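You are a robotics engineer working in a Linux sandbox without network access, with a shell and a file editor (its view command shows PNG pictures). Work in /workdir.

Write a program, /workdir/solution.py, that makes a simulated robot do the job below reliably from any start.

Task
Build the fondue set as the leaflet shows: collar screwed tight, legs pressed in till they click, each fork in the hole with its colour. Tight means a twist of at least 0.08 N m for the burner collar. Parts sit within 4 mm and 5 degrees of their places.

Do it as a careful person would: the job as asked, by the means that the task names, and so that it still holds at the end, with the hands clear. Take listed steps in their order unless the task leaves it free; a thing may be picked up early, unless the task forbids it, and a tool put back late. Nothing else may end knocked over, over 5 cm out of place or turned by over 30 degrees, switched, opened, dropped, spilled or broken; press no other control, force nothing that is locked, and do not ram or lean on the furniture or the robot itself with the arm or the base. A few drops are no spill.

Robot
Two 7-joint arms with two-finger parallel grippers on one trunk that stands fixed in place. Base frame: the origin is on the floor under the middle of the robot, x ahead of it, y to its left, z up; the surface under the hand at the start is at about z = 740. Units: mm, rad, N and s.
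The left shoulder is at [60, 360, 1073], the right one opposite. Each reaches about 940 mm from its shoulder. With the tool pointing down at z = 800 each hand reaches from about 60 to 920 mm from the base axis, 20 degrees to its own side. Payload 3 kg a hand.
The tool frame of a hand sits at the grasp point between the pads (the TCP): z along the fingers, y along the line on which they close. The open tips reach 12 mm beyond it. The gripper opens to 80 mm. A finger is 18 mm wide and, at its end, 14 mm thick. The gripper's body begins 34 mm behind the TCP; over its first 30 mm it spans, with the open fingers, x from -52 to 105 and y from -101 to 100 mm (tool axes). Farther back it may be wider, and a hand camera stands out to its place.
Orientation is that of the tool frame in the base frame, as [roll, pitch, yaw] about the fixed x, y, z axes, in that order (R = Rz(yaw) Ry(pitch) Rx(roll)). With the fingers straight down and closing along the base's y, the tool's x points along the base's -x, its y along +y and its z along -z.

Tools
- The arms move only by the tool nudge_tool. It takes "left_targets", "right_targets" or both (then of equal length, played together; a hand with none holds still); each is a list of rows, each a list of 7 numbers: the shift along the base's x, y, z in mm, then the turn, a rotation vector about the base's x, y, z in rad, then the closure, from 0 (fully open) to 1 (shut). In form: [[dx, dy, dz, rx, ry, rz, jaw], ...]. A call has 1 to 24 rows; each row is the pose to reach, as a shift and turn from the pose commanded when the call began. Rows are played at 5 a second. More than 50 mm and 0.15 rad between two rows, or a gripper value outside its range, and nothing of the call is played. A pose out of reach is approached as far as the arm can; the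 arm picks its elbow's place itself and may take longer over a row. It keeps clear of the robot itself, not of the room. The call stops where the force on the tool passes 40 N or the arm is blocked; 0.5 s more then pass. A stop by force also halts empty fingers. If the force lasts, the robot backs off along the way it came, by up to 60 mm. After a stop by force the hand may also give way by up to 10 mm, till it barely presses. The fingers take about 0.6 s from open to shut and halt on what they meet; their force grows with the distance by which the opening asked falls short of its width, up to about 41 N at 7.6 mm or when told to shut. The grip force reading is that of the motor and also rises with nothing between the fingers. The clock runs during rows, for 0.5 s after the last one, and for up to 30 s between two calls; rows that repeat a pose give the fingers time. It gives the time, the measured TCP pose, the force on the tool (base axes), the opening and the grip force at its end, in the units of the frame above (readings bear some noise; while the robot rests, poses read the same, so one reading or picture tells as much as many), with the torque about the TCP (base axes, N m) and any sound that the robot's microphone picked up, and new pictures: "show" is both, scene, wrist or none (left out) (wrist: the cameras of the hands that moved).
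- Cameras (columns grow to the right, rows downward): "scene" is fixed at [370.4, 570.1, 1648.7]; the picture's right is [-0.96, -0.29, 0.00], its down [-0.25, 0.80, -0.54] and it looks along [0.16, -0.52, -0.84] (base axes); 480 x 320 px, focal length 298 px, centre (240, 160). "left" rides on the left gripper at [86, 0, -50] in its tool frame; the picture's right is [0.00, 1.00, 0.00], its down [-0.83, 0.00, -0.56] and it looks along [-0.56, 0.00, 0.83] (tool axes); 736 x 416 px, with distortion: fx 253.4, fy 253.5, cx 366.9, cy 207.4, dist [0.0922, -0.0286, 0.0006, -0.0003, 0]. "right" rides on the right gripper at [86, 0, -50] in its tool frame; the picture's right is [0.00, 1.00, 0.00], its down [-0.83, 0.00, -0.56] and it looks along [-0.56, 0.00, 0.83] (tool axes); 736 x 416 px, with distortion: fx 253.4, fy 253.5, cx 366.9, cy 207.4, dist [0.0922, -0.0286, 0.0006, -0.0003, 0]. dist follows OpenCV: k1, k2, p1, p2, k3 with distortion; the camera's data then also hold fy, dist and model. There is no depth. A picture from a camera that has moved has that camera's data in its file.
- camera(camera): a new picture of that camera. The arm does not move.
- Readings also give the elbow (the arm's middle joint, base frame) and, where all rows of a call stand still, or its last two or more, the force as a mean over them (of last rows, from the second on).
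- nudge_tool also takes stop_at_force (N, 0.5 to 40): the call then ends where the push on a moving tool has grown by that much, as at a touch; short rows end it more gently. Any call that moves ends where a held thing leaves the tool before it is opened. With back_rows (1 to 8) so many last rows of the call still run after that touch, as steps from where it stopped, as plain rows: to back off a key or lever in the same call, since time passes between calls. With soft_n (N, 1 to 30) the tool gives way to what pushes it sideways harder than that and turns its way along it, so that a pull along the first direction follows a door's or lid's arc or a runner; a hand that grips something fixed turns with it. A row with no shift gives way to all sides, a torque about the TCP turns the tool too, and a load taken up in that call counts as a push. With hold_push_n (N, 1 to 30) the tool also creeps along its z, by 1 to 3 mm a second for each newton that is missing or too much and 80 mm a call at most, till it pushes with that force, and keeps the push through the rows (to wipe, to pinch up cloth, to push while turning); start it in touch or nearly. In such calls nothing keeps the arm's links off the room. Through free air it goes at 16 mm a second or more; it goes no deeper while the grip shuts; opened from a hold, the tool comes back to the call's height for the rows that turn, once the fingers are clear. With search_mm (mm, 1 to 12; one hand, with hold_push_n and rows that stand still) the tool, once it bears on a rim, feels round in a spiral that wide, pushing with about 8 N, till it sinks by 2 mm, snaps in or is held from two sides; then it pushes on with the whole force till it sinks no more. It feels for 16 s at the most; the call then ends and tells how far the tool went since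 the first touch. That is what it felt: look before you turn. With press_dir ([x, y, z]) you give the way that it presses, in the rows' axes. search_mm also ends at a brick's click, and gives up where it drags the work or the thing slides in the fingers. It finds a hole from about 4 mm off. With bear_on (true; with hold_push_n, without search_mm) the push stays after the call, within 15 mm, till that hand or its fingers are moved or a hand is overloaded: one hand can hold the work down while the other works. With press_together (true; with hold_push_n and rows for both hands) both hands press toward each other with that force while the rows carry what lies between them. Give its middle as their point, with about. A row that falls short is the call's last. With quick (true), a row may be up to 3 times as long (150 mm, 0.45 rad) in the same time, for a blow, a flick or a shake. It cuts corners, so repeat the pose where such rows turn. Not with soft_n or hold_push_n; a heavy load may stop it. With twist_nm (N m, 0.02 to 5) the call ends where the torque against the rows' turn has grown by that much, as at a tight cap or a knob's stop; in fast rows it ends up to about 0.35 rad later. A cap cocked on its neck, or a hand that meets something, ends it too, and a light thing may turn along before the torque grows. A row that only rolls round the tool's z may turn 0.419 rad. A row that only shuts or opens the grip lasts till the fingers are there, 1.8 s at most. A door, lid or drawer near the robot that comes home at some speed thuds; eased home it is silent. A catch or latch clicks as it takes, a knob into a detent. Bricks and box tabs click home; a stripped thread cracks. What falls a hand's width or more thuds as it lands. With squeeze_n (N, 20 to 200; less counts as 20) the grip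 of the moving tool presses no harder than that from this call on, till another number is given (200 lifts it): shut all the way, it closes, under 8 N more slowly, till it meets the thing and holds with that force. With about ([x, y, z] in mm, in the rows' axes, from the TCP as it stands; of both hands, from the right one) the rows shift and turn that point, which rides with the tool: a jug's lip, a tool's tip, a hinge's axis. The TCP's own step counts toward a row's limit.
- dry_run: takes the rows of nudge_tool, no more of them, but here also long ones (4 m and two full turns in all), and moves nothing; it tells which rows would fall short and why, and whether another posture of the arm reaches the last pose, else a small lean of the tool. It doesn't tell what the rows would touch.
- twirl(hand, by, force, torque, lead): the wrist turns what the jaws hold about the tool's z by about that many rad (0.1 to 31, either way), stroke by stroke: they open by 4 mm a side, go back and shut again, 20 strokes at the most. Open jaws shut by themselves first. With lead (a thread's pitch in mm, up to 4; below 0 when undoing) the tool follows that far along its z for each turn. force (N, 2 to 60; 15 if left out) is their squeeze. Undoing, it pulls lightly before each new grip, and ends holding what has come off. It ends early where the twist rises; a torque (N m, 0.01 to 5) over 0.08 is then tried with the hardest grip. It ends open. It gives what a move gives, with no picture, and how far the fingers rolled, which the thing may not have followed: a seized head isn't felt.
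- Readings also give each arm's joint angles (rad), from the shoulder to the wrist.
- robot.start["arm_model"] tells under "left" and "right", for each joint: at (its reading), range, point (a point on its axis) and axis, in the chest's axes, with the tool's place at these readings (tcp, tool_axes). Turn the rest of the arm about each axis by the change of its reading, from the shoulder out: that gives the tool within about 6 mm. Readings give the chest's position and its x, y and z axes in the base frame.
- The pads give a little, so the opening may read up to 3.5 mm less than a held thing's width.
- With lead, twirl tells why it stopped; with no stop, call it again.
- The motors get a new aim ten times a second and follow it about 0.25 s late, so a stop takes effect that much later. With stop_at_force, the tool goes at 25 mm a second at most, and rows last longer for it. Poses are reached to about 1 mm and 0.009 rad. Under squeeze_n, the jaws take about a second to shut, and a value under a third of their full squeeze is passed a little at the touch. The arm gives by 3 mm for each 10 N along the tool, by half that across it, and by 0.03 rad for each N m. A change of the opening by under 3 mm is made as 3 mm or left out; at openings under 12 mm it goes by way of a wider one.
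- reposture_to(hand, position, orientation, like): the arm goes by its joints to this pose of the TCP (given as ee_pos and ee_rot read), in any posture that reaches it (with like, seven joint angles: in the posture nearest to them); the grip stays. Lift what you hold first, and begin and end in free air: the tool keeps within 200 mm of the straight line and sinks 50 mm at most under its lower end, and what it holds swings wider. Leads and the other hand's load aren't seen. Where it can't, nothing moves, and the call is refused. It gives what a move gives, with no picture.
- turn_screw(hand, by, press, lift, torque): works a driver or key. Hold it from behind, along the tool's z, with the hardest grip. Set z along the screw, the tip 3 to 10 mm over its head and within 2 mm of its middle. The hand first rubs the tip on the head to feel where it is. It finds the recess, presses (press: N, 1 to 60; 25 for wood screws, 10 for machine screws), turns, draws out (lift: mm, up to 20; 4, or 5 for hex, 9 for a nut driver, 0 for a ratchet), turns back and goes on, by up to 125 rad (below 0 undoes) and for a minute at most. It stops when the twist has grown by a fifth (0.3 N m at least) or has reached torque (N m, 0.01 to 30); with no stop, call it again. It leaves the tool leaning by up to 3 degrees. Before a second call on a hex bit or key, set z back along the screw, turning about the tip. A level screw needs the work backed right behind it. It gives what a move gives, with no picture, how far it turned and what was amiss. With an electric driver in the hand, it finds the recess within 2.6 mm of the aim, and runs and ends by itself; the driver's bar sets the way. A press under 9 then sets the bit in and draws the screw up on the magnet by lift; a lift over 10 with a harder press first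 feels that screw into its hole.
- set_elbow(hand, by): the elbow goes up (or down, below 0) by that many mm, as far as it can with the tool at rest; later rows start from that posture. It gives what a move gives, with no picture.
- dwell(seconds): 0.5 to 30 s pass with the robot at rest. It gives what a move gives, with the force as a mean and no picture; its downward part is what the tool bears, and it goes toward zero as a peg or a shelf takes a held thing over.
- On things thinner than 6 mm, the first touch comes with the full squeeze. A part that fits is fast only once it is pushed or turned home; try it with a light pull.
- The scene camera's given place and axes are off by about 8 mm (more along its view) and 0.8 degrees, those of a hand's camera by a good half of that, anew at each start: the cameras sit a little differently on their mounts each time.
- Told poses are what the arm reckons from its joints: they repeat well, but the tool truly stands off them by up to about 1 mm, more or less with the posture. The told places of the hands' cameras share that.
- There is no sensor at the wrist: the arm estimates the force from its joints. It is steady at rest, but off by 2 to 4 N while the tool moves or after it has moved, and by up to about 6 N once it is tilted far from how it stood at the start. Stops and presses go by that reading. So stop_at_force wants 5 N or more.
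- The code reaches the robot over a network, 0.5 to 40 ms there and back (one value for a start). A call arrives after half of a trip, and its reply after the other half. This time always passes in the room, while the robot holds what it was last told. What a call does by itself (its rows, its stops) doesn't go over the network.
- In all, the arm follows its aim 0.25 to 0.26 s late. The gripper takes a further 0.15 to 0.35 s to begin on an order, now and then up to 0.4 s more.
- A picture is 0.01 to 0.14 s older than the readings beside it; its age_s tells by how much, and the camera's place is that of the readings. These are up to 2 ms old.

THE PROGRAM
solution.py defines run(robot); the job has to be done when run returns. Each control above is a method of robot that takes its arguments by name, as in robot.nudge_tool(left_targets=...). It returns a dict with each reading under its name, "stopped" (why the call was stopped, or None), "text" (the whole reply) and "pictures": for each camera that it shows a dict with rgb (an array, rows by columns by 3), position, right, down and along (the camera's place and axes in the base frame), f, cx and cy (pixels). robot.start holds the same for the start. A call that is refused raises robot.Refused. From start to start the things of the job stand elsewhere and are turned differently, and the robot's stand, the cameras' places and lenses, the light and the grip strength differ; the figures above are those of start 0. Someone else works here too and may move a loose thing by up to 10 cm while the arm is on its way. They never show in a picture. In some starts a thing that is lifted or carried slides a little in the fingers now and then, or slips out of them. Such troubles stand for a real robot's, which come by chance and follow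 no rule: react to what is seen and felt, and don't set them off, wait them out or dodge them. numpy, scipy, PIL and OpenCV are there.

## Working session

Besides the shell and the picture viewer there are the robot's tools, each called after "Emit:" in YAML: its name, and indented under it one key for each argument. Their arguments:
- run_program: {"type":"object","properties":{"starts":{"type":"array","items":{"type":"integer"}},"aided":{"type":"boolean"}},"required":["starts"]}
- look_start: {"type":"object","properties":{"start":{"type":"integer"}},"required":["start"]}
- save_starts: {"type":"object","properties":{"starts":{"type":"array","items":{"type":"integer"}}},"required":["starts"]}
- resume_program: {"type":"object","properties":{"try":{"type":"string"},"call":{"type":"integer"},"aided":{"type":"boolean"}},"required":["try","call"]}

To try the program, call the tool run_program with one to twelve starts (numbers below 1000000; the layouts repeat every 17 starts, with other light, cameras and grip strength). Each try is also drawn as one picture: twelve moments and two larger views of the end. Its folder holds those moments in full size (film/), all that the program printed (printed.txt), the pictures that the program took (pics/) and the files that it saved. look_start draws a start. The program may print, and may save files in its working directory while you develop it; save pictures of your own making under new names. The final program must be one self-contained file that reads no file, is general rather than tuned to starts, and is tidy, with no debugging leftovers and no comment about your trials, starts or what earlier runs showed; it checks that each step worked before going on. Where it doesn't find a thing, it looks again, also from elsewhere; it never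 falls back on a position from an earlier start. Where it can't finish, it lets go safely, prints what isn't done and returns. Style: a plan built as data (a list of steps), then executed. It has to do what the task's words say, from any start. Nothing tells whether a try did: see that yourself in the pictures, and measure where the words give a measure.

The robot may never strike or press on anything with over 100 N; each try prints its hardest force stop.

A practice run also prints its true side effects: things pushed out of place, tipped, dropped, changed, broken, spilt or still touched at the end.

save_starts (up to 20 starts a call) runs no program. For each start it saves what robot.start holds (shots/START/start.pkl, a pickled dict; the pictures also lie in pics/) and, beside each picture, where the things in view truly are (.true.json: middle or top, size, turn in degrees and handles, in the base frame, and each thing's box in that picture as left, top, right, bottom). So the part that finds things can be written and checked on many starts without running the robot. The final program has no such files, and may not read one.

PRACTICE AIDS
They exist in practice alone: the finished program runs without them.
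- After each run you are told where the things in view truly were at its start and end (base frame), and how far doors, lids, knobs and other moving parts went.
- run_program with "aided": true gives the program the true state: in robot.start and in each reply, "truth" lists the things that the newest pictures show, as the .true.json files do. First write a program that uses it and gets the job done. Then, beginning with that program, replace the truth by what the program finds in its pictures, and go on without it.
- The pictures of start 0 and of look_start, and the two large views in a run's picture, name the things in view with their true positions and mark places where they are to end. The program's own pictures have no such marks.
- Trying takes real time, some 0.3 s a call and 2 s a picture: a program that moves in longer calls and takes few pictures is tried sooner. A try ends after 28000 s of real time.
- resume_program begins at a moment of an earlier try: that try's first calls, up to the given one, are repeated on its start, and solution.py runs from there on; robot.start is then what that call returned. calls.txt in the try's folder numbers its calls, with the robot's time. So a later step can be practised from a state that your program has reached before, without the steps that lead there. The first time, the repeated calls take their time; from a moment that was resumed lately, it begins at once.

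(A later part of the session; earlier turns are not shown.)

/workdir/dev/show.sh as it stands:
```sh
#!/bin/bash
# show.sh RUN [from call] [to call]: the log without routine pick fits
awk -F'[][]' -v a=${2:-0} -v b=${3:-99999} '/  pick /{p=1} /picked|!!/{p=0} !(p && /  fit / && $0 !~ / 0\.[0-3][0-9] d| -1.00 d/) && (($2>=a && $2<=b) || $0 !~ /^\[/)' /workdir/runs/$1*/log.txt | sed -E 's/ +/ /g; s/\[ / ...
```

Emit:
run_program:
  starts: [1,2,3,4,5,6,7,8,9,10,11,12]
  aided: true

```text
start 1: the program ran to its end; ended at 1593 s after 778 calls; force stops 0; side effects: none; picture: runs/023_start1/film.png
truly, at the start (base frame, mm): fondue board middle [560.0, 9.0, 761.0], turned -90.0 degrees; burner bowl middle [411.0, -242.0, 753.0], turned -80.0 degrees; fuel cup middle [361.0, -126.0, 756.0], turned -82.0 degrees; snuffer middle [373.0, 26.0, 753.0], turned -90.0 degrees; pot ring middle [412.0, -409.0, 748.0], turned -53.0 degrees; cheese pot middle [668.0, -433.0, 778.0], turned -36.0 degrees; fork rail middle [821.0, 232.0, 762.0], turned 84.0 degrees; red dipping fork middle [577.0, 340.0, 760.0], turned -98.0 degrees; yellow dipping fork middle [590.0, 441.0, 760.0], turned -98.0 degrees; green dipping fork middle [568.0, 273.0, 760.0], turned -98.0 degrees; blue dipping fork middle [586.0, 407.0, 760.0], turned -98.0 degrees; white dipping fork middle [572.0, 306.0, 760.0], turned -98.0 degrees; purple dipping fork middle [581.0, 374.0, 760.0], turned -98.0 degrees; pickle bowl middle [748.0, 79.0, 761.0], turned -125.0 degrees; pickle bowl middle [705.0, -245.0, 761.0], turned -5.0 degrees; pickle bowl middle [738.0, -23.0, 761.0], turned -87.0 degrees
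truly, at the end (base frame, mm): fondue board middle [560.0, 6.0, 761.0], turned -90.0 degrees; burner bowl middle [530.0, 5.0, 767.0], turned -90.0 degrees; snuffer middle [560.0, 5.0, 807.0], turned -76.0 degrees; pot ring middle [560.0, 6.0, 860.0], turned -90.0 degrees; cheese pot middle [597.0, -5.0, 898.0], turned 70.0 degrees; fork rail middle [560.0, 151.0, 788.0], turned -90.0 degrees; red dipping fork middle [494.0, 156.0, 873.0], turned 109.0 degrees; yellow dipping fork middle [520.0, 156.0, 873.0], turned 23.0 degrees; green dipping fork middle [546.0, 156.0, 873.0], turned 109.0 degrees; blue dipping fork middle [567.0, 159.0, 873.0], turned 112.0 degrees; white dipping fork middle [598.0, 158.0, 873.0], turned 109.0 degrees; purple dipping fork middle [620.0, 158.0, 873.0], turned 115.0 degrees; pickle bowl middle [494.0, -129.0, 775.0], turned -36.0 degrees; pickle bowl middle [626.0, -129.0, 775.0], turned 26.0 degrees; pickle bowl middle [561.0, -128.0, 775.0], turned -158.0 degrees; burner collar middle [559.0, 5.0, 787.0], turned -105.0 degrees

start 2: the program ran to its end; ended at 1658 s after 881 calls; force stops 0; side effects: none; picture: runs/023_start2/film.png
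truly, at the start (base frame, mm): fondue board middle [661.0, 8.0, 761.0], turned -90.0 degrees; burner bowl middle [548.0, -281.0, 753.0], turned -157.0 degrees; fuel cup middle [499.0, -167.0, 756.0], turned -59.0 degrees; snuffer middle [495.0, 20.0, 753.0], turned -3.0 degrees; pot ring middle [593.0, -466.0, 748.0], turned -11.0 degrees; cheese pot middle [836.0, -392.0, 778.0], turned -13.0 degrees; fork rail middle [929.0, 359.0, 762.0], turned 62.0 degrees; red dipping fork middle [640.0, 364.0, 760.0], turned -106.0 degrees; yellow dipping fork middle [669.0, 462.0, 760.0], turned -106.0 degrees; green dipping fork middle [621.0, 298.0, 760.0], turned -106.0 degrees; blue dipping fork middle [659.0, 429.0, 760.0], turned -106.0 degrees; white dipping fork middle [631.0, 331.0, 760.0], turned -106.0 degrees; purple dipping fork middle [650.0, 396.0, 760.0], turned -106.0 degrees; pickle bowl middle [834.0, 131.0, 761.0], turned -152.0 degrees; pickle bowl middle [833.0, 21.0, 761.0], turned -35.0 degrees; pickle bowl middle [842.0, -182.0, 761.0], turned -7.0 degrees
truly, at the end (base frame, mm): fondue board middle [661.0, 8.0, 761.0], turned -90.0 degrees; burner bowl middle [632.0, 8.0, 767.0], turned -92.0 degrees; snuffer middle [662.0, 8.0, 807.0], turned -19.0 degrees; pot ring middle [661.0, 7.0, 860.0], turned 0.0 degrees; cheese pot middle [698.0, -6.0, 898.0], turned 69.0 degrees; fork rail middle [661.0, 153.0, 788.0], turned -90.0 degrees; red dipping fork middle [598.0, 161.0, 873.0], turned 112.0 degrees; yellow dipping fork middle [622.0, 158.0, 873.0], turned 113.0 degrees; green dipping fork middle [645.0, 160.0, 873.0], turned 82.0 degrees; blue dipping fork middle [675.0, 160.0, 873.0], turned 112.0 degrees; white dipping fork middle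 [697.0, 157.0, 873.0], turned 127.0 degrees; purple dipping fork middle [734.0, 159.0, 873.0], turned 67.0 degrees; pickle bowl middle [595.0, -126.0, 775.0], turned -164.0 degrees; pickle bowl middle [661.0, -126.0, 775.0], turned -50.0 degrees; pickle bowl middle [727.0, -127.0, 775.0], turned 83.0 degrees; burner collar middle [662.0, 7.0, 787.0], turned 124.0 degrees

start 3: the program ran to its end; ended at 209 s after 75 calls; force stops 0; side effects: none; picture: runs/023_start3/film.png
truly, at the start (base frame, mm): fondue board middle [663.0, -200.0, 761.0], turned -90.0 degrees; burner bowl middle [531.0, -456.0, 753.0], turned -78.0 degrees; fuel cup middle [487.0, -364.0, 756.0], turned -55.0 degrees; snuffer middle [748.0, -416.0, 753.0], turned -142.0 degrees; pot ring middle [541.0, -660.0, 748.0], turned 57.0 degrees; cheese pot middle [793.0, -640.0, 778.0], turned 86.0 degrees; fork rail middle [873.0, 186.0, 762.0], turned -47.0 degrees; red dipping fork middle [643.0, 142.0, 760.0], turned -86.0 degrees; yellow dipping fork middle [635.0, 244.0, 760.0], turned -86.0 degrees; green dipping fork middle [649.0, 75.0, 760.0], turned -86.0 degrees; blue dipping fork middle [637.0, 210.0, 760.0], turned -86.0 degrees; white dipping fork middle [646.0, 109.0, 760.0], turned -86.0 degrees; purple dipping fork middle [640.0, 176.0, 760.0], turned -86.0 degrees; pickle bowl middle [802.0, 38.0, 761.0], turned 82.0 degrees; pickle bowl middle [827.0, -101.0, 761.0], turned 13.0 degrees; pickle bowl middle [862.0, -233.0, 761.0], turned 179.0 degrees
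truly, at the end (base frame, mm): fondue board middle [663.0, -200.0, 761.0], turned -90.0 degrees; burner bowl middle [567.0, -333.0, 769.0], turned -96.0 degrees; fuel cup middle [487.0, -364.0, 756.0], turned -55.0 degrees; snuffer middle [748.0, -416.0, 753.0], turned -142.0 degrees; pot ring middle [541.0, -660.0, 748.0], turned 57.0 degrees; cheese pot middle [793.0, -640.0, 778.0], turned 86.0 degrees; fork rail middle [873.0, 186.0, 762.0], turned -47.0 degrees; red dipping fork middle [643.0, 142.0, 760.0], turned -86.0 degrees; yellow dipping fork middle [635.0, 244.0, 760.0], turned -86.0 degrees; green dipping fork middle [649.0, 75.0, 760.0], turned -86.0 degrees; blue dipping fork middle [637.0, 210.0, 760.0], turned -86.0 degrees; white dipping fork middle [646.0, 109.0, 760.0], turned -86.0 degrees; purple dipping fork middle [640.0, 176.0, 760.0], turned -86.0 degrees; pickle bowl middle [802.0, 38.0, 761.0], turned 82.0 degrees; pickle bowl middle [827.0, -101.0, 761.0], turned 13.0 degrees; pickle bowl middle [862.0, -233.0, 761.0], turned 179.0 degrees

start 4: the program ran to its end; ended at 1955 s after 898 calls; force stops 0; side effects: none; picture: runs/023_start4/film.png
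truly, at the start (base frame, mm): fondue board middle [656.0, -109.0, 761.0], turned -90.0 degrees; burner bowl middle [507.0, -364.0, 753.0], turned -79.0 degrees; fuel cup middle [481.0, -256.0, 756.0], turned -70.0 degrees; snuffer middle [484.0, -105.0, 753.0], turned -103.0 degrees; pot ring middle [530.0, -523.0, 748.0], turned -100.0 degrees; cheese pot middle [751.0, -486.0, 778.0], turned -154.0 degrees; fork rail middle [848.0, 82.0, 762.0], turned 177.0 degrees; red dipping fork middle [564.0, 272.0, 760.0], turned -66.0 degrees; yellow dipping fork middle [521.0, 365.0, 760.0], turned -66.0 degrees; green dipping fork middle [592.0, 211.0, 760.0], turned -66.0 degrees; blue dipping fork middle [535.0, 334.0, 760.0], turned -66.0 degrees; white dipping fork middle [578.0, 242.0, 760.0], turned -66.0 degrees; purple dipping fork middle [550.0, 303.0, 760.0], turned -66.0 degrees; pickle bowl middle [829.0, 242.0, 761.0], turned 94.0 degrees; pickle bowl middle [831.0, -124.0, 761.0], turned -128.0 degrees; pickle bowl middle [826.0, -241.0, 761.0], turned 39.0 degrees
truly, at the end (base frame, mm): fondue board middle [656.0, -108.0, 761.0], turned -93.0 degrees; burner bowl middle [627.0, -107.0, 767.0], turned -94.0 degrees; snuffer middle [657.0, -108.0, 807.0], turned -105.0 degrees; pot ring middle [656.0, -109.0, 860.0], turned -93.0 degrees; cheese pot middle [694.0, -117.0, 898.0], turned 74.0 degrees; fork rail middle [662.0, 37.0, 788.0], turned -93.0 degrees; red dipping fork middle [605.0, 45.0, 873.0], turned 108.0 degrees; yellow dipping fork middle [630.0, 46.0, 873.0], turned 110.0 degrees; green dipping fork middle [656.0, 44.0, 873.0], turned 47.0 degrees; blue dipping fork middle [535.0, 335.0, 760.0], turned -66.0 degrees; white dipping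 fork middle [709.0, 42.0, 873.0], turned 65.0 degrees; purple dipping fork middle [788.0, 103.0, 746.0], turned -149.0 degrees; pickle bowl middle [585.0, -241.0, 775.0], turned 75.0 degrees; pickle bowl middle [650.0, -243.0, 775.0], turned -104.0 degrees; pickle bowl middle [716.0, -245.0, 775.0], turned 125.0 degrees; burner collar middle [656.0, -109.0, 787.0], turned 93.0 degrees

start 5: the program ran to its end; ended at 1564 s after 815 calls; force stops 0; side effects: none; picture: runs/023_start5/film.png
truly, at the start (base frame, mm): fondue board middle [651.0, 9.0, 761.0], turned -92.0 degrees; burner bowl middle [648.0, -239.0, 753.0], turned -107.0 degrees; fuel cup middle [462.0, -169.0, 756.0], turned -83.0 degrees; snuffer middle [433.0, 100.0, 753.0], turned 148.0 degrees; pot ring middle [593.0, -445.0, 748.0], turned -108.0 degrees; cheese pot middle [865.0, -365.0, 778.0], turned -110.0 degrees; fork rail middle [835.0, 236.0, 762.0], turned 91.0 degrees; red dipping fork middle [612.0, 358.0, 760.0], turned -87.0 degrees; yellow dipping fork middle [607.0, 460.0, 760.0], turned -87.0 degrees; green dipping fork middle [616.0, 290.0, 760.0], turned -87.0 degrees; blue dipping fork middle [609.0, 426.0, 760.0], turned -87.0 degrees; white dipping fork middle [614.0, 324.0, 760.0], turned -87.0 degrees; purple dipping fork middle [610.0, 392.0, 760.0], turned -87.0 degrees; pickle bowl middle [827.0, 364.0, 761.0], turned 103.0 degrees; pickle bowl middle [830.0, 120.0, 761.0], turned 107.0 degrees; pickle bowl middle [838.0, -44.0, 761.0], turned -147.0 degrees
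truly, at the end (base frame, mm): fondue board middle [651.0, 9.0, 761.0], turned -92.0 degrees; burner bowl middle [621.0, 10.0, 767.0], turned -93.0 degrees; snuffer middle [650.0, 7.0, 807.0], turned 42.0 degrees; pot ring middle [651.0, 10.0, 860.0], turned -92.0 degrees; cheese pot middle [689.0, -5.0, 898.0], turned 68.0 degrees; fork rail middle [655.0, 154.0, 788.0], turned -92.0 degrees; red dipping fork middle [590.0, 162.0, 873.0], turned 107.0 degrees; yellow dipping fork middle [617.0, 160.0, 873.0], turned 111.0 degrees; green dipping fork middle [642.0, 162.0, 873.0], turned 109.0 degrees; blue dipping fork middle [668.0, 160.0, 873.0], turned 109.0 degrees; white dipping fork middle [688.0, 158.0, 873.0], turned 123.0 degrees; purple dipping fork middle [727.0, 157.0, 873.0], turned 66.0 degrees; pickle bowl middle [582.0, -125.0, 775.0], turned 176.0 degrees; pickle bowl middle [713.0, -128.0, 775.0], turned 76.0 degrees; pickle bowl middle [647.0, -126.0, 775.0], turned -104.0 degrees; burner collar middle [650.0, 8.0, 787.0], turned -34.0 degrees

start 6: the program ran to its end; ended at 1859 s after 849 calls; force stops 0; side effects: none; picture: runs/023_start6/film.png
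truly, at the start (base frame, mm): fondue board middle [663.0, -64.0, 761.0], turned -87.0 degrees; burner bowl middle [574.0, -306.0, 753.0], turned -76.0 degrees; fuel cup middle [469.0, -331.0, 756.0], turned -115.0 degrees; snuffer middle [472.0, -62.0, 753.0], turned 93.0 degrees; pot ring middle [500.0, -497.0, 748.0], turned 41.0 degrees; cheese pot middle [810.0, -462.0, 778.0], turned -148.0 degrees; fork rail middle [855.0, 255.0, 762.0], turned -78.0 degrees; red dipping fork middle [598.0, 222.0, 760.0], turned -86.0 degrees; yellow dipping fork middle [591.0, 324.0, 760.0], turned -86.0 degrees; green dipping fork middle [603.0, 154.0, 760.0], turned -86.0 degrees; blue dipping fork middle [594.0, 290.0, 760.0], turned -86.0 degrees; white dipping fork middle [601.0, 188.0, 760.0], turned -86.0 degrees; purple dipping fork middle [596.0, 256.0, 760.0], turned -86.0 degrees; pickle bowl middle [858.0, -6.0, 761.0], turned -55.0 degrees; pickle bowl middle [842.0, 123.0, 761.0], turned -64.0 degrees; pickle bowl middle [831.0, -246.0, 761.0], turned -75.0 degrees
truly, at the end (base frame, mm): fondue board middle [663.0, -64.0, 761.0], turned -87.0 degrees; burner bowl middle [633.0, -67.0, 767.0], turned -87.0 degrees; snuffer middle [662.0, -64.0, 807.0], turned 67.0 degrees; pot ring middle [664.0, -63.0, 860.0], turned 93.0 degrees; cheese pot middle [696.0, -86.0, 898.0], turned 49.0 degrees; fork rail middle [855.0, 255.0, 762.0], turned -78.0 degrees; red dipping fork middle [598.0, 222.0, 760.0], turned -86.0 degrees; yellow dipping fork middle [591.0, 324.0, 760.0], turned -86.0 degrees; green dipping fork middle [603.0, 154.0, 760.0], turned -86.0 degrees; blue dipping fork middle [594.0, 290.0, 760.0], turned -86.0 degrees; purple dipping fork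 middle [596.0, 256.0, 760.0], turned -86.0 degrees; pickle bowl middle [671.0, -199.0, 775.0], turned -110.0 degrees; pickle bowl middle [504.0, 593.0, 761.0], turned 28.0 degrees; pickle bowl middle [736.0, -194.0, 775.0], turned 17.0 degrees; burner collar middle [662.0, -65.0, 787.0], turned -56.0 degrees; stand leg middle [620.0, -112.0, 809.0], turned -117.0 degrees

start 7: the program ran to its end; ended at 1288 s after 655 calls; force stops 0; side effects: none; picture: runs/023_start7/film.png
truly, at the start (base frame, mm): fondue board middle [667.0, 7.0, 761.0], turned -92.0 degrees; burner bowl middle [539.0, -302.0, 753.0], turned 12.0 degrees; fuel cup middle [516.0, -198.0, 756.0], turned -176.0 degrees; snuffer middle [498.0, 71.0, 753.0], turned -73.0 degrees; pot ring middle [564.0, -471.0, 748.0], turned 165.0 degrees; cheese pot middle [830.0, -344.0, 778.0], turned -63.0 degrees; fork rail middle [818.0, 351.0, 762.0], turned -177.0 degrees; red dipping fork middle [643.0, 386.0, 760.0], turned -91.0 degrees; yellow dipping fork middle [645.0, 488.0, 760.0], turned -91.0 degrees; green dipping fork middle [642.0, 318.0, 760.0], turned -91.0 degrees; blue dipping fork middle [645.0, 454.0, 760.0], turned -91.0 degrees; white dipping fork middle [643.0, 352.0, 760.0], turned -91.0 degrees; purple dipping fork middle [644.0, 420.0, 760.0], turned -91.0 degrees; pickle bowl middle [834.0, 142.0, 761.0], turned 124.0 degrees; pickle bowl middle [838.0, 11.0, 761.0], turned 19.0 degrees; pickle bowl middle [846.0, -157.0, 761.0], turned 36.0 degrees
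truly, at the end (base frame, mm): fondue board middle [666.0, 7.0, 761.0], turned -91.0 degrees; burner bowl middle [636.0, 8.0, 767.0], turned -93.0 degrees; snuffer middle [666.0, 6.0, 807.0], turned -90.0 degrees; pot ring middle [666.0, 8.0, 860.0], turned 178.0 degrees; cheese pot middle [703.0, -6.0, 898.0], turned 69.0 degrees; fork rail middle [669.0, 152.0, 788.0], turned -92.0 degrees; red dipping fork middle [604.0, 159.0, 873.0], turned 108.0 degrees; yellow dipping fork middle [636.0, 161.0, 873.0], turned 110.0 degrees; green dipping fork middle [655.0, 160.0, 873.0], turned 124.0 degrees; blue dipping fork middle [688.0, 159.0, 873.0], turned 121.0 degrees; white dipping fork middle [706.0, 156.0, 873.0], turned 123.0 degrees; purple dipping fork middle [742.0, 156.0, 873.0], turned 66.0 degrees; pickle bowl middle [597.0, -126.0, 775.0], turned 110.0 degrees; pickle bowl middle [664.0, -127.0, 775.0], turned -12.0 degrees; pickle bowl middle [728.0, -129.0, 775.0], turned 110.0 degrees; burner collar middle [666.0, 6.0, 787.0], turned 177.0 degrees

start 8: the program ran to its end; ended at 1288 s after 619 calls; force stops 0; side effects: none; picture: runs/023_start8/film.png
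truly, at the start (base frame, mm): fondue board middle [663.0, -150.0, 761.0], turned -90.0 degrees; burner bowl middle [497.0, -416.0, 753.0], turned -95.0 degrees; fuel cup middle [605.0, -376.0, 756.0], turned -128.0 degrees; snuffer middle [486.0, -107.0, 753.0], turned -163.0 degrees; pot ring middle [526.0, -627.0, 748.0], turned 63.0 degrees; cheese pot middle [805.0, -536.0, 778.0], turned -29.0 degrees; fork rail middle [852.0, 158.0, 762.0], turned -37.0 degrees; red dipping fork middle [537.0, 208.0, 760.0], turned -86.0 degrees; yellow dipping fork middle [529.0, 309.0, 760.0], turned -86.0 degrees; green dipping fork middle [541.0, 140.0, 760.0], turned -86.0 degrees; blue dipping fork middle [532.0, 275.0, 760.0], turned -86.0 degrees; white dipping fork middle [539.0, 174.0, 760.0], turned -86.0 degrees; purple dipping fork middle [534.0, 242.0, 760.0], turned -86.0 degrees; pickle bowl middle [863.0, -60.0, 761.0], turned -2.0 degrees; pickle bowl middle [829.0, -149.0, 761.0], turned -85.0 degrees; pickle bowl middle [834.0, -295.0, 761.0], turned -149.0 degrees
truly, at the end (base frame, mm): fondue board middle [663.0, -150.0, 761.0], turned -90.0 degrees; burner bowl middle [634.0, -151.0, 767.0], turned -90.0 degrees; snuffer middle [663.0, -150.0, 807.0], turned -176.0 degrees; pot ring middle [664.0, -149.0, 860.0], turned 90.0 degrees; cheese pot middle [701.0, -164.0, 898.0], turned 71.0 degrees; fork rail middle [663.0, -6.0, 788.0], turned -90.0 degrees; red dipping fork middle [603.0, 2.0, 873.0], turned 113.0 degrees; yellow dipping fork middle [631.0, 2.0, 873.0], turned 112.0 degrees; green dipping fork middle [657.0, 1.0, 873.0], turned 97.0 degrees; blue dipping fork middle [682.0, 1.0, 873.0], turned 50.0 degrees; white dipping fork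 middle [539.0, 174.0, 760.0], turned -86.0 degrees; purple dipping fork middle [735.0, 0.0, 873.0], turned 54.0 degrees; pickle bowl middle [597.0, -286.0, 775.0], turned -46.0 degrees; pickle bowl middle [663.0, -286.0, 775.0], turned -82.0 degrees; pickle bowl middle [730.0, -284.0, 775.0], turned -104.0 degrees; burner collar middle [663.0, -151.0, 787.0], turned 92.0 degrees

start 9: the program ran to its end; ended at 1634 s after 747 calls; force stops 2, the hardest at 44 N; side effects: none; picture: runs/023_start9/film.png
truly, at the start (base frame, mm): fondue board middle [544.0, 10.0, 761.0], turned -90.0 degrees; burner bowl middle [407.0, -261.0, 753.0], turned -85.0 degrees; fuel cup middle [371.0, -86.0, 756.0], turned 135.0 degrees; snuffer middle [339.0, 105.0, 753.0], turned 112.0 degrees; pot ring middle [436.0, -418.0, 748.0], turned -10.0 degrees; cheese pot middle [613.0, -317.0, 778.0], turned -2.0 degrees; fork rail middle [665.0, 364.0, 762.0], turned 10.0 degrees; red dipping fork middle [472.0, 335.0, 760.0], turned -84.0 degrees; yellow dipping fork middle [460.0, 436.0, 760.0], turned -84.0 degrees; green dipping fork middle [480.0, 267.0, 760.0], turned -84.0 degrees; blue dipping fork middle [464.0, 402.0, 760.0], turned -84.0 degrees; white dipping fork middle [476.0, 301.0, 760.0], turned -84.0 degrees; purple dipping fork middle [468.0, 369.0, 760.0], turned -84.0 degrees; pickle bowl middle [740.0, -8.0, 761.0], turned 6.0 degrees; pickle bowl middle [740.0, -103.0, 761.0], turned 3.0 degrees; pickle bowl middle [759.0, 185.0, 761.0], turned 43.0 degrees
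truly, at the end (base frame, mm): fondue board middle [544.0, 10.0, 761.0], turned -90.0 degrees; burner bowl middle [515.0, 10.0, 767.0], turned -92.0 degrees; snuffer middle [545.0, 10.0, 807.0], turned 127.0 degrees; pot ring middle [544.0, 11.0, 860.0], turned 0.0 degrees; cheese pot middle [580.0, -1.0, 898.0], turned 70.0 degrees; fork rail middle [543.0, 155.0, 788.0], turned -90.0 degrees; red dipping fork middle [472.0, 336.0, 760.0], turned -84.0 degrees; yellow dipping fork middle [505.0, 162.0, 873.0], turned 109.0 degrees; green dipping fork middle [431.0, 75.0, 772.0], turned -80.0 degrees; blue dipping fork middle [563.0, 162.0, 873.0], turned 111.0 degrees; white dipping fork middle [589.0, 161.0, 873.0], turned 81.0 degrees; purple dipping fork middle [616.0, 162.0, 873.0], turned 68.0 degrees; pickle bowl middle [611.0, -125.0, 775.0], turned -174.0 degrees; pickle bowl middle [545.0, -124.0, 775.0], turned -27.0 degrees; pickle bowl middle [479.0, -125.0, 775.0], turned 133.0 degrees; burner collar middle [544.0, 9.0, 787.0], turned -31.0 degrees

start 10: the program ran to its end; ended at 1185 s after 528 calls; force stops 0; side effects: none; picture: runs/023_start10/film.png
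truly, at the start (base frame, mm): fondue board middle [557.0, 45.0, 761.0], turned -88.0 degrees; burner bowl middle [476.0, -220.0, 753.0], turned -101.0 degrees; fuel cup middle [398.0, -139.0, 756.0], turned 89.0 degrees; snuffer middle [373.0, 39.0, 753.0], turned -90.0 degrees; pot ring middle [426.0, -382.0, 748.0], turned -7.0 degrees; cheese pot middle [652.0, -411.0, 778.0], turned 87.0 degrees; fork rail middle [775.0, 393.0, 762.0], turned -168.0 degrees; red dipping fork middle [551.0, 378.0, 760.0], turned -95.0 degrees; yellow dipping fork middle [558.0, 480.0, 760.0], turned -95.0 degrees; green dipping fork middle [546.0, 310.0, 760.0], turned -95.0 degrees; blue dipping fork middle [556.0, 446.0, 760.0], turned -95.0 degrees; white dipping fork middle [548.0, 344.0, 760.0], turned -95.0 degrees; purple dipping fork middle [553.0, 412.0, 760.0], turned -95.0 degrees; pickle bowl middle [741.0, 179.0, 761.0], turned 165.0 degrees; pickle bowl middle [594.0, -241.0, 761.0], turned 85.0 degrees; pickle bowl middle [749.0, -90.0, 761.0], turned -106.0 degrees
truly, at the end (base frame, mm): fondue board middle [557.0, 45.0, 761.0], turned -88.0 degrees; burner bowl middle [527.0, 42.0, 767.0], turned -87.0 degrees; snuffer middle [557.0, 43.0, 807.0], turned -42.0 degrees; pot ring middle [556.0, 45.0, 860.0], turned 92.0 degrees; cheese pot middle [578.0, 29.0, 884.0], turned 46.0 degrees; fork rail middle [775.0, 393.0, 762.0], turned -168.0 degrees; red dipping fork middle [551.0, 378.0, 760.0], turned -95.0 degrees; yellow dipping fork middle [558.0, 480.0, 760.0], turned -95.0 degrees; green dipping fork middle [546.0, 310.0, 760.0], turned -95.0 degrees; blue dipping fork middle [556.0, 446.0, 760.0], turned -95.0 degrees; white dipping fork middle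 [548.0, 344.0, 760.0], turned -95.0 degrees; purple dipping fork middle [553.0, 412.0, 760.0], turned -95.0 degrees; pickle bowl middle [741.0, 179.0, 761.0], turned 165.0 degrees; pickle bowl middle [594.0, -241.0, 761.0], turned 85.0 degrees; pickle bowl middle [749.0, -90.0, 761.0], turned -106.0 degrees; burner collar middle [557.0, 44.0, 787.0], turned -176.0 degrees

start 11: the program ran to its end; ended at 922 s after 454 calls; force stops 0; side effects: none; picture: runs/023_start11/film.png
truly, at the start (base frame, mm): fondue board middle [660.0, -94.0, 761.0], turned -90.0 degrees; burner bowl middle [511.0, -352.0, 753.0], turned 50.0 degrees; fuel cup middle [501.0, -247.0, 756.0], turned 131.0 degrees; snuffer middle [482.0, -69.0, 753.0], turned 40.0 degrees; pot ring middle [510.0, -512.0, 748.0], turned -96.0 degrees; cheese pot middle [728.0, -382.0, 778.0], turned 91.0 degrees; fork rail middle [824.0, 198.0, 762.0], turned 95.0 degrees; red dipping fork middle [578.0, 252.0, 760.0], turned -83.0 degrees; yellow dipping fork middle [565.0, 354.0, 760.0], turned -83.0 degrees; green dipping fork middle [587.0, 185.0, 760.0], turned -83.0 degrees; blue dipping fork middle [569.0, 320.0, 760.0], turned -83.0 degrees; white dipping fork middle [582.0, 219.0, 760.0], turned -83.0 degrees; purple dipping fork middle [574.0, 286.0, 760.0], turned -83.0 degrees; pickle bowl middle [825.0, 52.0, 761.0], turned -114.0 degrees; pickle bowl middle [842.0, -82.0, 761.0], turned -133.0 degrees; pickle bowl middle [822.0, -185.0, 761.0], turned -69.0 degrees
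truly, at the end (base frame, mm): fondue board middle [660.0, -94.0, 761.0], turned -90.0 degrees; burner bowl middle [629.0, -95.0, 767.0], turned -90.0 degrees; snuffer middle [659.0, -95.0, 807.0], turned 54.0 degrees; pot ring middle [659.0, -94.0, 860.0], turned -90.0 degrees; cheese pot middle [697.0, -106.0, 898.0], turned 71.0 degrees; fork rail middle [785.0, 245.0, 762.0], turned 0.0 degrees; red dipping fork middle [578.0, 252.0, 760.0], turned -83.0 degrees; yellow dipping fork middle [565.0, 354.0, 760.0], turned -83.0 degrees; green dipping fork middle [587.0, 185.0, 760.0], turned -83.0 degrees; blue dipping fork middle [569.0, 320.0, 760.0], turned -83.0 degrees; white dipping fork middle [582.0, 219.0, 760.0], turned -83.0 degrees; purple dipping fork middle [574.0, 286.0, 760.0], turned -83.0 degrees; pickle bowl middle [724.0, -229.0, 775.0], turned -27.0 degrees; pickle bowl middle [842.0, -86.0, 761.0], turned -138.0 degrees; pickle bowl middle [659.0, -228.0, 775.0], turned -84.0 degrees; burner collar middle [659.0, -95.0, 787.0], turned -62.0 degrees

start 12: the program ran to its end; ended at 1691 s after 867 calls; force stops 0; side effects: none; picture: runs/023_start12/film.png
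truly, at the start (base frame, mm): fondue board middle [622.0, -16.0, 761.0], turned -91.0 degrees; burner bowl middle [496.0, -311.0, 753.0], turned -112.0 degrees; snuffer middle [419.0, -2.0, 753.0], turned 81.0 degrees; pot ring middle [507.0, -483.0, 748.0], turned -90.0 degrees; cheese pot middle [724.0, -485.0, 778.0], turned -145.0 degrees; fork rail middle [826.0, 330.0, 762.0], turned -90.0 degrees; red dipping fork middle [530.0, 322.0, 760.0], turned -107.0 degrees; yellow dipping fork middle [560.0, 419.0, 760.0], turned -107.0 degrees; green dipping fork middle [510.0, 257.0, 760.0], turned -107.0 degrees; blue dipping fork middle [550.0, 387.0, 760.0], turned -107.0 degrees; white dipping fork middle [520.0, 289.0, 760.0], turned -107.0 degrees; purple dipping fork middle [540.0, 354.0, 760.0], turned -107.0 degrees; pickle bowl middle [811.0, 2.0, 761.0], turned 12.0 degrees; pickle bowl middle [723.0, 231.0, 761.0], turned 126.0 degrees; pickle bowl middle [785.0, -246.0, 761.0], turned 92.0 degrees; burner collar middle [439.0, -99.0, 752.0], turned 178.0 degrees
truly, at the end (base frame, mm): fondue board middle [622.0, -16.0, 761.0], turned -91.0 degrees; burner bowl middle [594.0, -14.0, 767.0], turned -92.0 degrees; snuffer middle [624.0, -16.0, 807.0], turned 125.0 degrees; pot ring middle [622.0, -15.0, 860.0], turned -1.0 degrees; cheese pot middle [660.0, -28.0, 898.0], turned 69.0 degrees; fork rail middle [626.0, 129.0, 788.0], turned -91.0 degrees; red dipping fork middle [568.0, 138.0, 873.0], turned 109.0 degrees; yellow dipping fork middle [590.0, 137.0, 873.0], turned 110.0 degrees; green dipping fork middle [620.0, 134.0, 873.0], turned 94.0 degrees; blue dipping fork middle [641.0, 136.0, 873.0], turned 110.0 degrees; white dipping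 fork middle [730.0, 144.0, 817.0], turned 93.0 degrees; purple dipping fork middle [698.0, 121.0, 873.0], turned 66.0 degrees; pickle bowl middle [617.0, -151.0, 775.0], turned 15.0 degrees; pickle bowl middle [553.0, -150.0, 775.0], turned -145.0 degrees; pickle bowl middle [685.0, -152.0, 775.0], turned 120.0 degrees; burner collar middle [623.0, -15.0, 787.0], turned -1.0 degrees
```

```bash
cd /workdir; for s in 1 2 3 4 5 6 7 8 9 10 11 12; do echo "== $s $(tail -1 runs/023_start$s/log.txt)"; grep -E '!!|Traceback|Error' runs/023_start$s/log.txt | sed 's/!! mishap: //' | cut -c1-110 | tr '\n' ';' | cut -c1-900; echo; done
```

```text
== 1 [778] END t=1593 real=2280
[84] it does not sit right;[192] it is not where it was;[443] it is not where it was;[454] it is not where it was;[503] it is not where it was;[553] it is not where it was;[564] it is not where it was;[610] it is not where it was;[624] it is not where it was;[678] it is not where it was;[690] it is not where it was;[742] it is not where it was;[775] !! The fondue set is built.;

== 2 [881] END t=1658 real=2508
[315] it does not sit right;[347] it does not sit right;[513] it is not where it was;[680] it is not where it was;[741] it is not where it was;[756] it slipped out of the fingers;[878] !! The fondue set is built.;

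== 3 [75] END t=209 real=406
[70] it slipped out of the fingers;[73] no hand can take it;[73] no hand can take it;[73] no hand can take it;[73] no hand can take it;[73] no hand can take it;[73] no hand can take it;[73] !! Stopped, because no hand can take it. Not done: set the burner bowl into the board; put the fuel cup i;

== 4 [898] END t=1955 real=2892
[326] it is not where it was;[711] it does not go in;[722] it is not where it was;[728] no hand can take it;[728] no hand can take it;[728] no hand can take it;[728] no hand can take it;[728] no hand can take it;[772] it is not where it was;[777] no hand can take it;[777] no hand can take it;[777] no hand can take it;[777] no hand can take it;[777] no hand can take it;[777] no hand can take it;[895] no hand can take it;[895] no hand can take it;[895] no hand can take it;[895] no hand can take it;[895] no hand can take it;[895] no hand can take it;[895] no hand can take it;[895] !! Stopped, because no hand can take it. Not done: stand each fork in the hole of its colour;

== 5 [815] END t=1564 real=2396
[64] it is not where it was;[537] it is not where it was;[812] !! The fondue set is built.;

== 6 [849] END t=1859 real=2651
[268] it slipped out of the fingers;[378] it slipped out of the fingers;[400] the board is not where it was;[447] the board cannot be found;[483] the board cannot be found;[519] the board cannot be found;[554] the board cannot be found;[589] the board cannot be found;[624] the board cannot be found;[662] the board cannot be found;[698] the board cannot be found;[733] the board cannot be found;[768] the board cannot be found;[804] the board cannot be found;[839] the board cannot be found;[839] !! Stopped, because the board cannot be found. Not done: set the pickle bowls into the board; set the fo;

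== 7 [655] END t=1288 real=1981
[85] it is not where it was;[652] !! The fondue set is built.;

== 8 [619] END t=1288 real=1975
[461] it is not where it was;[466] no hand can take it;[466] no hand can take it;[466] no hand can take it;[466] no hand can take it;[466] no hand can take it;[466] no hand can take it;[616] no hand can put it in place;[616] no hand can put it in place;[616] no hand can put it in place;[616] no hand can put it in place;[616] no hand can put it in place;[616] no hand can put it in place;[616] no hand can put it in place;[616] !! Stopped, because no hand can put it in place. Not done: stand each fork in the hole of its colour;

== 9 [747] END t=1634 real=2333
[236] it does not click;[266] it does not click;[399] it is not where it was;[545] it is not where it was;[566] it is not where it was;[619] it is not where it was;[678] it is not where it was;[701] the left arm fell short;[710] it is not where it was;[713] no hand can take it;[713] no hand can take it;[713] no hand can take it;[713] no hand can take it;[747] the left arm fell short;[747] the left arm finds no way;[747] the left arm finds no way;[747] the left arm finds no way;[747] the left arm finds no way;[747] the left arm finds no way;[747] the left arm finds no way;[747] no hand can take it;[747] no hand can take it;[747] no hand can take it;[747] no hand can take it;[747] no hand can take it;[747] no hand can take it;[747] no hand can take it;[747] !! Stopped, because no hand can take it. Not done: stand each fork in the hole of its colour;

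== 10 [528] END t=1185 real=1483
[288] it does not sit right;[330] the cheese pot cannot be found;[369] the cheese pot cannot be found;[409] the cheese pot cannot be found;[448] the cheese pot cannot be found;[488] the cheese pot cannot be found;[527] the cheese pot cannot be found;[527] !! Stopped, because the cheese pot cannot be found. Not done: set the pot on the ring; set the pickle bo;

== 11 [454] END t=922 real=1279
[151] it slipped out of the fingers;[356] it does not sit right;[412] it slipped out of the fingers;[448] it is not where it was;[450] no hand can take it;[450] no hand can take it;[450] no hand can take it;[450] no hand can take it;[450] no hand can take it;[450] no hand can take it;[450] no hand can take it;[450] no hand can take it;[450] no hand can take it;[450] no hand can take it;[450] no hand can take it;[450] no hand can take it;[450] no hand can take it;[450] !! Stopped, because no hand can take it. Not done: set the pickle bowls into the board; set the fork rai;

== 12 [867] END t=1691 real=2597
[472] it is not where it was;[653] it is not where it was;[710] it is not where it was;[732] it is not where it was;[864] !! The fondue set is built.;
```

```bash
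cd /workdir; dev/show.sh 023_start3 55 75 | grep -v 'no hand' | tail -22; python3 dev/tl.py 023_start3 'burner bowl' 55 75; echo; dev/show.sh 023_start10 262 296 | tail -24; python3 dev/tl.py 023_start10 'cheese pot' 255 300; cat dev/replay.py dev/tl.py
```

```text
[56] found purple fork 10 [[640.6, 177.5, 760.7]]
[56] search fuel cup 10 [0.68, 0.1]
[56] found fuel cup 10 [[487.4, -362.6, 757.0]]
[56] search burner bowl 10 [0.61, 0.5]
[56] found burner bowl 10 [[532.2, -454.9, 753.5]]
[56] search burner collar 10 [0.58, 0.27]
[56] found burner collar 10 [[482.7, -225.7, 753.1]]
[56] search snuffer 10 [0.66, 0.41]
[56] found snuffer 10 [[748.6, -415.5, 753.5]]
[56] === 0 burner bowl t=140 real=348
[56] pick right [532. -455. 754.] cost 0.4 grip [0. 0. 27.] z [0. 0. -1.] q [-0.18 0.23 -0. 2.37 -0. 0.54 -0.9 ]
[67] picked: op 52.1 F [-2.4 -1.1 1.3] M [0.14 -0.28 0.27]
[69] fit burner bowl x1 0.76 d [-0.09 0.04 0.04] [0.1 -0.1 -0.7]
[69] fit burner bowl x1 0.78 d [-0.28 0.04 0.14] [0.1 1.2 -0.7]
[69] fit pot ring x1 -1.00 d [0. 0. 0.] [0. 0. 0.]
[69] fit fuel cup x1 0.86 d [0.11 -0.26 0.25] [0.1 -0. -0. ]
[69] insert
[70] r {} [620.7 -303.1 837.9] F [-1.6 -2.3 -0.1] op 0.0 | stopped in row 13 (right hand): the held thing left the tool; the commanded pose is now the measured one
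[70] !! mishap: it slipped out of the fingers
[73] search burner bowl 1 [0.76]
[73] found again burner bowl [566.2 -324.5 753.5] lean 0
[75] END t=209 real=406
burner bowl 68:531,-456,789,-78,0 70:567,-333,769,-96,18

[267] picked: op 3.9 F [1.4 1.4 2.5] M [0.29 0.38 -0.31]
[269] fit cheese pot x1 0.43 d [0.7 -0.26 2.05] [2.5 2. 6.7]
[269] fit cheese pot x1 0.49 d [0.01 -0.07 -1.51] [0.7 -0. -0.4]
[269] GRIP changed [0.7 -0.26 2.05] [2.53 2.04 6.72] op 3.7
[269] insert
[272] fit cheese pot x1 0.42 d [-0.4 -0.05 -0.7 ] [0.5 -0.2 -2.1]
[272] fit cheese pot x1 0.42 d [-0.4 -0.05 -0.7 ] [0.5 -0.2 -2.1]
[275] fit cheese pot x1 0.44 d [-0.15 0.29 -1.17] [0.4 0.3 -1.5]
[275] fit cheese pot x1 0.44 d [-0.15 0.29 -1.17] [0.4 0.3 -1.5]
[275] fit board x1 0.70 d [-0.46 -0.84 0.06] [-0. 0. 0.]
[275] fit base x1 0.16 d [0.96 2.17 0.19] [-0. -0. 0.1]
[277] r {'stop_at_force': 7} [600. -10.5 932.3] F [-0.5 -0.8 -4. ] op 3.7 | stopped in row 5 
[278] r {'hold_push_n': 8, 'search_mm': 5, 'press_dir': [0, 0, -1]} [596.4 -6.6 927. ] F [1.1 1.5 1.6] op 3.5 | the right tool went since the first touch: [-4.3, 3.6, -4.9]
[278] inserted at [-6.71 0.78 3.49] F [1.1 1.5 1.6]
[282] fit cheese pot x1 0.17 d [1.58 -0.97 1.09] [1.2 0.2 -0.7]
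[285] fit cheese pot x2 0.15 d [1.24 -0.87 0.4 ] [1.4 0.8 -1.2]
[288] fit cheese pot x3 0.13 d [0.1 -1.19 2.41] [0.3 2.3 -0.3]
[288] !! mishap: it does not sit right
[296] search cheese pot 1 [0.37]
cheese pot 267:650,-414,779,93,0 268:651,-415,811,94,3 270:624,-232,912,92,3 271:588,32,955,88,3 273:588,32,916,86,2 276:590,32,913,85,2 277:589,31,906,86,0 278:581,33,900,89,9 279:588,38,887,88,29 280:588,37,888,88,29 298:577,36,890,85,22 299:555,34,896,63,12
from lib import *
import json
KINDS = {k.name: k for k in list(globals().values()) + list(FORKS.values()) if isinstance(k, Kind)}
class Fake:
    class Refused(Exception): pass
    def __init__(s, n=0): s.start = pickle.load(open(f'/workdir/shots/{n}/start.pkl', 'rb'))
class Run:
    def __init__(s, name):
        s.dir = glob.glob(f'/workdir/runs/{name}*')[0]; s.log = pickle.load(open(s.dir + '/log.pkl', 'rb')); s.fits = s.log['fits']
        cams = [int(l.split()[0]) for l in open(s.dir + '/calls.txt') if l.split()[-1] == 'camera']
        pics = sorted((f for f in glob.glob(s.dir + '/pics/*.png') if not os.path.basename(f).startswith('000')), key=lambda f: int(os.path.basename(f).split('_')[0]))
        s.pics = dict(zip(cams[::-1], pics[::-1]))
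    def scene(s, st):
        sc = Scene(Fake()); sc.level, sc.floor, sc.low, sc.high = st['level'], st['floor'], st['low'], st['high']
        sc.things = [Thing(KINDS[k], p, q) for k, p, q in st['things']]; sc.board = sc.things[0]
        for a, (m, j, h, g, l) in zip(sc.arms, st['arms']): a.mount, a.jaw, a.held, a.grip, a.least_opening = m, j, None if h is None else sc.things[h], g, l
        return sc
    def view(s, sc, i):
        f = s.pics[i['n']]; P = json.load(open(f[:-3] + 'json'))
        P['rgb'] = cv2.imread(f)[..., ::-1]; sc.arms[0].readings.update(i['arms'])
        skin = np.concatenate([a.skin() for a in sc.arms])
        return View(P, i['tool'], i['mount'], i['hand'], skin[length(skin - spot(i['tool'] @ i['mount'])) > 45])
    def load(s, n, kind=None, which=0):
        f = [f for f in s.fits if f['n'] == n and (kind is None or kind in f['kind'])][which]; sc = s.scene(f['state']); V = [s.view(sc, i) for i in f['views']]
        things = [sc.things[k] for k in f['things']]; sc.expose(V, *things)
        return f, sc, V, KINDS.get(f['kind']) or Kind('base', np.zeros((1, 3)), [f['edges']]), things
if __name__ == '__main__':
    R = Run(sys.argv[1]); ims = []; size = int(os.environ.get('S', 420))
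    for a in sys.argv[2:]:
        n, *k = a.split(':'); f, sc, V, kind, th = R.load(int(n), k[0] if k else None, -1)
        for v in V if os.environ.get('ALL') else V[-1:]: ims.append(overlay(v, [(kind, f['best'])], size, pad=int(os.environ.get('PAD', 15)), full=bool(os.environ.get('FULL'))))
    montage('a', ims, min(len(ims), int(os.environ.get('C', 3))))
import pickle,glob,sys
L=pickle.load(open(glob.glob(f'/workdir/runs/{sys.argv[1]}*/log.pkl')[0],'rb')); a,b=(int(sys.argv[3]),int(sys.argv[4])) if len(sys.argv)>3 else (0,1e9)
for k,v in L['truth'].items():
    if any(x in k for x in sys.argv[2].split(',')):
        last=None; o=[]
        for n,t in v:
            s=(*map(int,t['centre']),int(t['yaw']),t['tilt'])
            if s!=last and a<=n<=b: o.append(f'{n}:'+','.join(map(str,s)))
            last=s
        print(k,' '.join(o))
```

```bash
cd /workdir; dev/show.sh 023_start10 255 268 | tail -8; W=200 awk -F'[][]' '$2>=255 && $2<=267' runs/023_start10/log.txt | grep 'fit cheese'; S=520 C=2 FULL=1 python3 dev/replay.py 023_start10 269:pot 275:pot 275:base 282:pot; for s in 1 2 4 5 6 7 8 9 11 12; do echo -n "$s: "; grep 'fit cheese' runs/023_start$s/log.txt | awk '{print $6}' | tr '\n' ' '; echo; done
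```

```text
[256] fit pot ring x1 0.58 d [-0.19 -0.58 1.02] [0.2 -0.1 -0.5]
[256] === 9 cheese pot t=531 real=817
[256] pick right [653. -410. 779.] cost 0.5 grip [58. -40. 64.] z [0. 0. -1.] q [-0.15 0.41 0. 1.96 0. 0.77 -1.06]
[267] picked: op 3.9 F [1.4 1.4 2.5] M [0.29 0.38 -0.31]
[261]     fit cheese pot x1 0.88 d [-0.17 -0.98  0.14] [ 0.   0.  -0.8]
[261]     fit cheese pot x1 0.88 d [ 0.   -0.03  0.06] [-0. -0. -0.]
[263]     fit cheese pot x1 0.76 d [0.1  0.17 0.03] [-0.1 -0.1  0.1]
[263]     fit cheese pot x2 0.83 d [ 0.   -0.18  0.1 ] [-0.  -0.  -0.2]
[265]     fit cheese pot x1 0.70 d [-0.27 -0.71  0.36] [-0.1 -0.1 -0.5]
[265]     fit cheese pot x2 0.75 d [ 0.3   0.31 -0.05] [ 0.  -0.   0.1]
1: 0.89 0.89 0.83 0.86 0.72 0.80 0.65 0.66 0.66 0.66 0.69 0.69 0.86 
2: 0.85 0.85 0.77 0.81 0.73 0.76 0.64 0.58 0.65 0.65 0.64 0.64 0.75 0.73 0.74 0.82 0.82 0.77 0.80 0.61 0.73 0.40 0.43 0.40 0.40 0.40 0.40 0.76 0.73 0.76 0.81 0.81 0.70 0.76 0.51 0.67 0.40 0.25 0.43 0.43 0.44 0.44 0.78 
4: 0.82 0.82 0.75 0.80 0.62 0.73 0.48 0.49 0.52 0.52 0.52 0.52 0.80 
5: -1.00 -1.00 0.86 0.86 0.77 0.82 0.69 0.75 0.50 0.60 0.55 0.55 0.52 0.52 0.76 
6: 0.86 0.86 0.75 0.80 0.64 0.72 0.50 0.48 0.62 0.62 0.59 0.59 0.83 
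7: 0.86 0.86 0.81 0.85 0.76 0.81 0.70 0.69 0.66 0.66 0.67 0.67 0.84 
8: 0.83 0.83 0.71 0.79 0.70 0.70 0.49 0.53 0.65 0.59 0.64 0.64 0.80 
9: -1.00 0.80 0.79 0.75 0.78 0.68 0.72 0.57 0.55 0.66 0.66 0.70 0.70 0.84 
11: -1.00 -1.00 0.88 0.88 0.61 0.82 0.62 0.65 0.41 0.45 0.42 0.42 0.41 0.41 0.79 0.76 0.77 0.77 0.78 0.68 0.75 0.53 0.66 0.56 0.54 0.55 0.55 0.55 0.55 0.76 
12: 0.83 0.83 0.75 0.79 0.69 0.74 0.62 0.50 0.55 0.55 0.54 0.54 0.79 
```

View /workdir/tmp/a.png

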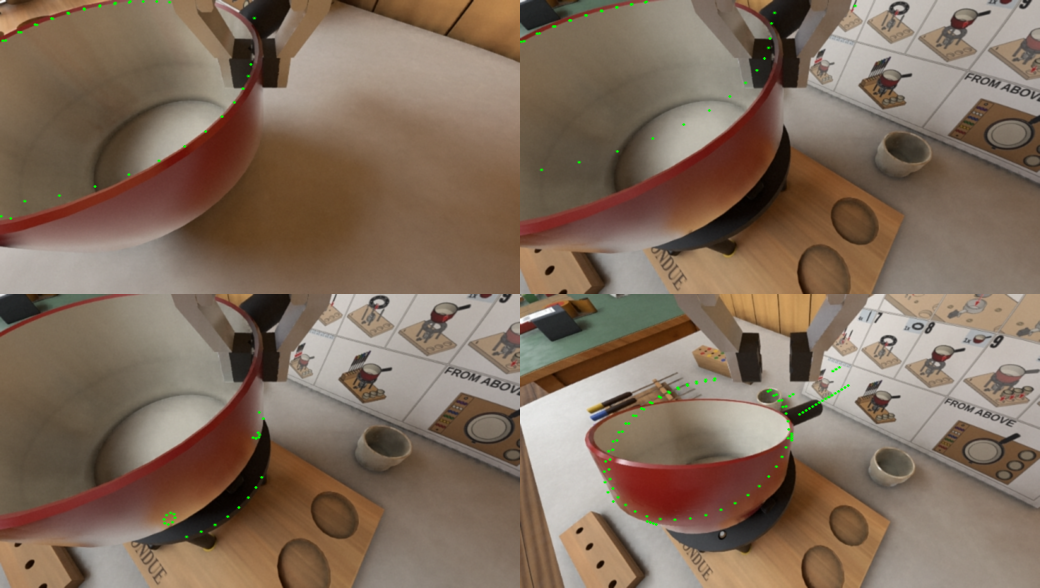

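```bash
cd /workdir; for s in 2 11; do python3 dev/tl.py 023_start$s 'cheese pot' 280 420 | cut -c1-1100; done; dev/show.sh 023_start2 296 316 | grep -v 'fit cheese' | tail -9;  dev/show.sh 023_start11 335 357 | grep -v 'fit cheese' | tail -9
```

```text
cheese pot 294:835,-390,780,-7,1 295:833,-390,810,-7,3 296:834,-390,813,-7,2 298:783,-218,913,27,2 299:699,-5,954,75,0 300:699,-5,954,75,1 302:699,-6,916,74,1 305:699,-4,912,74,0 306:700,-4,899,74,0 307:700,-4,898,74,0 328:698,-3,900,68,1 329:700,0,932,68,3 331:699,-6,954,65,1 333:699,-6,917,65,1 336:699,-5,914,65,1 337:698,-7,899,65,0 338:698,-7,898,65,0 355:697,-15,899,60,1 356:693,-17,927,60,3 357:696,-15,931,60,2 359:696,-6,952,69,0 361:697,-5,915,69,0 364:698,-6,911,69,0 365:698,-6,899,69,0 366:698,-6,898,69,0
cheese pot 339:724,-385,779,100,0 340:726,-387,811,100,3 342:666,-138,954,74,1 343:700,-107,953,74,1 345:699,-107,916,74,1 348:698,-107,912,74,1 349:698,-107,899,75,0 350:698,-107,898,75,0 365:697,-107,899,75,0 366:695,-105,927,75,3 368:696,-107,952,71,1 370:695,-108,914,70,0 373:696,-106,911,71,1 374:697,-106,899,71,0 375:697,-106,898,71,0
[297] fit pickle bowl x1 -1.00 d [0. 0. 0.] [0. 0. 0.]
[297] fit pickle bowl x1 -1.00 d [0. 0. 0.] [0. 0. 0.]
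[297] insert
[304] fit board x1 0.76 d [0.23 0.21 0.01] [-0. 0. -0.1]
[304] fit base x1 0.30 d [0.78 0.39 0.11] [-0. 0. -0.1]
[306] r {'stop_at_force': 7} [703.6 -47.3 925.5] F [-0.7 1.7 -4.1] op 4.0 | stopped in row 8 
[306] inserted at [0.35 0.72 0.03] F [-0.7 1.7 -4.1]
[315] !! mishap: it does not sit right
[315] pick left [700. -5. 900.] cost 0.7 grip [58. 40. 64.] z [0. -0. -1.] q [0.46 0.7 0. 1.16 -0. 1.29 -0.79]
[339] picked: op 3.5 F [1.6 2.3 2.5] M [0.18 0.52 -0.17]
[341] GRIP changed [1.36 0.23 1.43] [2.37 -0.45 -5.8 ] op 3.4
[341] insert
[347] fit board x1 0.76 d [-0.66 -0.85 0.02] [0.1 0. 0.1]
[347] fit base x1 0.28 d [0.42 0.01 0.02] [0. 0. 0.1]
[349] r {'stop_at_force': 7} [700.3 -151.4 925.5] F [1. -0.1 -2. ] op 3.4 | stopped in row 10 
[349] inserted at [-0.73 0.63 -0.38] F [1. -0.1 -2. ]
[356] !! mishap: it does not sit right
[356] pick right [698. -108. 899.] cost 0.7 grip [-70. 0. 64.] z [0. 0. -1.] q [0.48 0.21 0. 1.92 0.01 1.02 -0.82]
```

```bash
cd /workdir; dev/show.sh 023_start6 262 285 | grep -v ' fit '| tail -12; dev/show.sh 023_start6 365 412 | grep -v ' fit .* 0\.[5-9]' | tail -26;  python3 dev/tl.py 023_start6 'cheese pot,board' 330 850 | cut -c1-900
```

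```text
[267] picked: op 30.7 F [0.4 0.6 1.6] M [-0.26 0.2 0.12]
[268] r {} [480.5 -440.1 788.7] F [1.2 0.4 0.2] op 0.0 | stopped in row 6 (right hand): the held thing left the tool; the commanded pose is now the measured one
[268] !! mishap: it slipped out of the fingers
[272] search pot ring 1 [0.55]
[272] found again pot ring [499.4 -496.2 748.7] lean 0
[272] pick right [499. -496. 749.] cost 0.4 grip [23. 55. 14.] z [-0. 0. -1.] q [-0.4 0.24 -0. 2.41 0. 0.49 -0.7 ]
[282] picked: op 30.7 F [-0.6 0.2 1.7] M [-0.16 -0.23 0. ]
[284] insert
[372] fit red fork x1 -1.00 d [0. 0. 0.] [0. 0. 0.]
[372] fit green fork x1 -1.00 d [0. 0. 0.] [0. 0. 0.]
[372] fit blue fork x1 -1.00 d [0. 0. 0.] [0. 0. 0.]
[372] fit white fork x1 -1.00 d [0. 0. 0.] [0. 0. 0.]
[372] fit purple fork x1 -1.00 d [0. 0. 0.] [0. 0. 0.]
[377] picked: op 55.0 F [-0.1 0.9 -0.5] M [-0.13 -0.02 0.06]
[378] l {} [842.6 122.6 814. ] F [-0.5 0.4 -1.7] op 44.9 | stopped in row 6 (left hand): the held thing left the tool; the commanded pose is now the measured one
[378] !! mishap: it slipped out of the fingers
[381] search pickle bowl 1 [0.84]
[381] found again pickle bowl [841.8 122.7 761.2] lean 0
[381] pick left [842. 123. 761.] cost 1.8 grip [0. 0. 39.] z [-0.3 0. -0.96] q [0.35 1.02 -0.03 1.04 -0.25 0.9 -2.14]
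[391] picked: op 54.7 F [-0.9 1.2 -0.1] M [0.05 -0.13 0.05]
[393] insert
[400] fit board x1 0.22 d [0.01 -0.24 0.03] [-0. -0. -0.2]
[400] fit base x1 0.22 d [0.03 -0.24 0.03] [-0. -0. -0.2]
[400] !! mishap: the board is not where it was
[410] search board 1 [0.09]
fondue board 
cheese pot 402:696,-86,898,49,0
```

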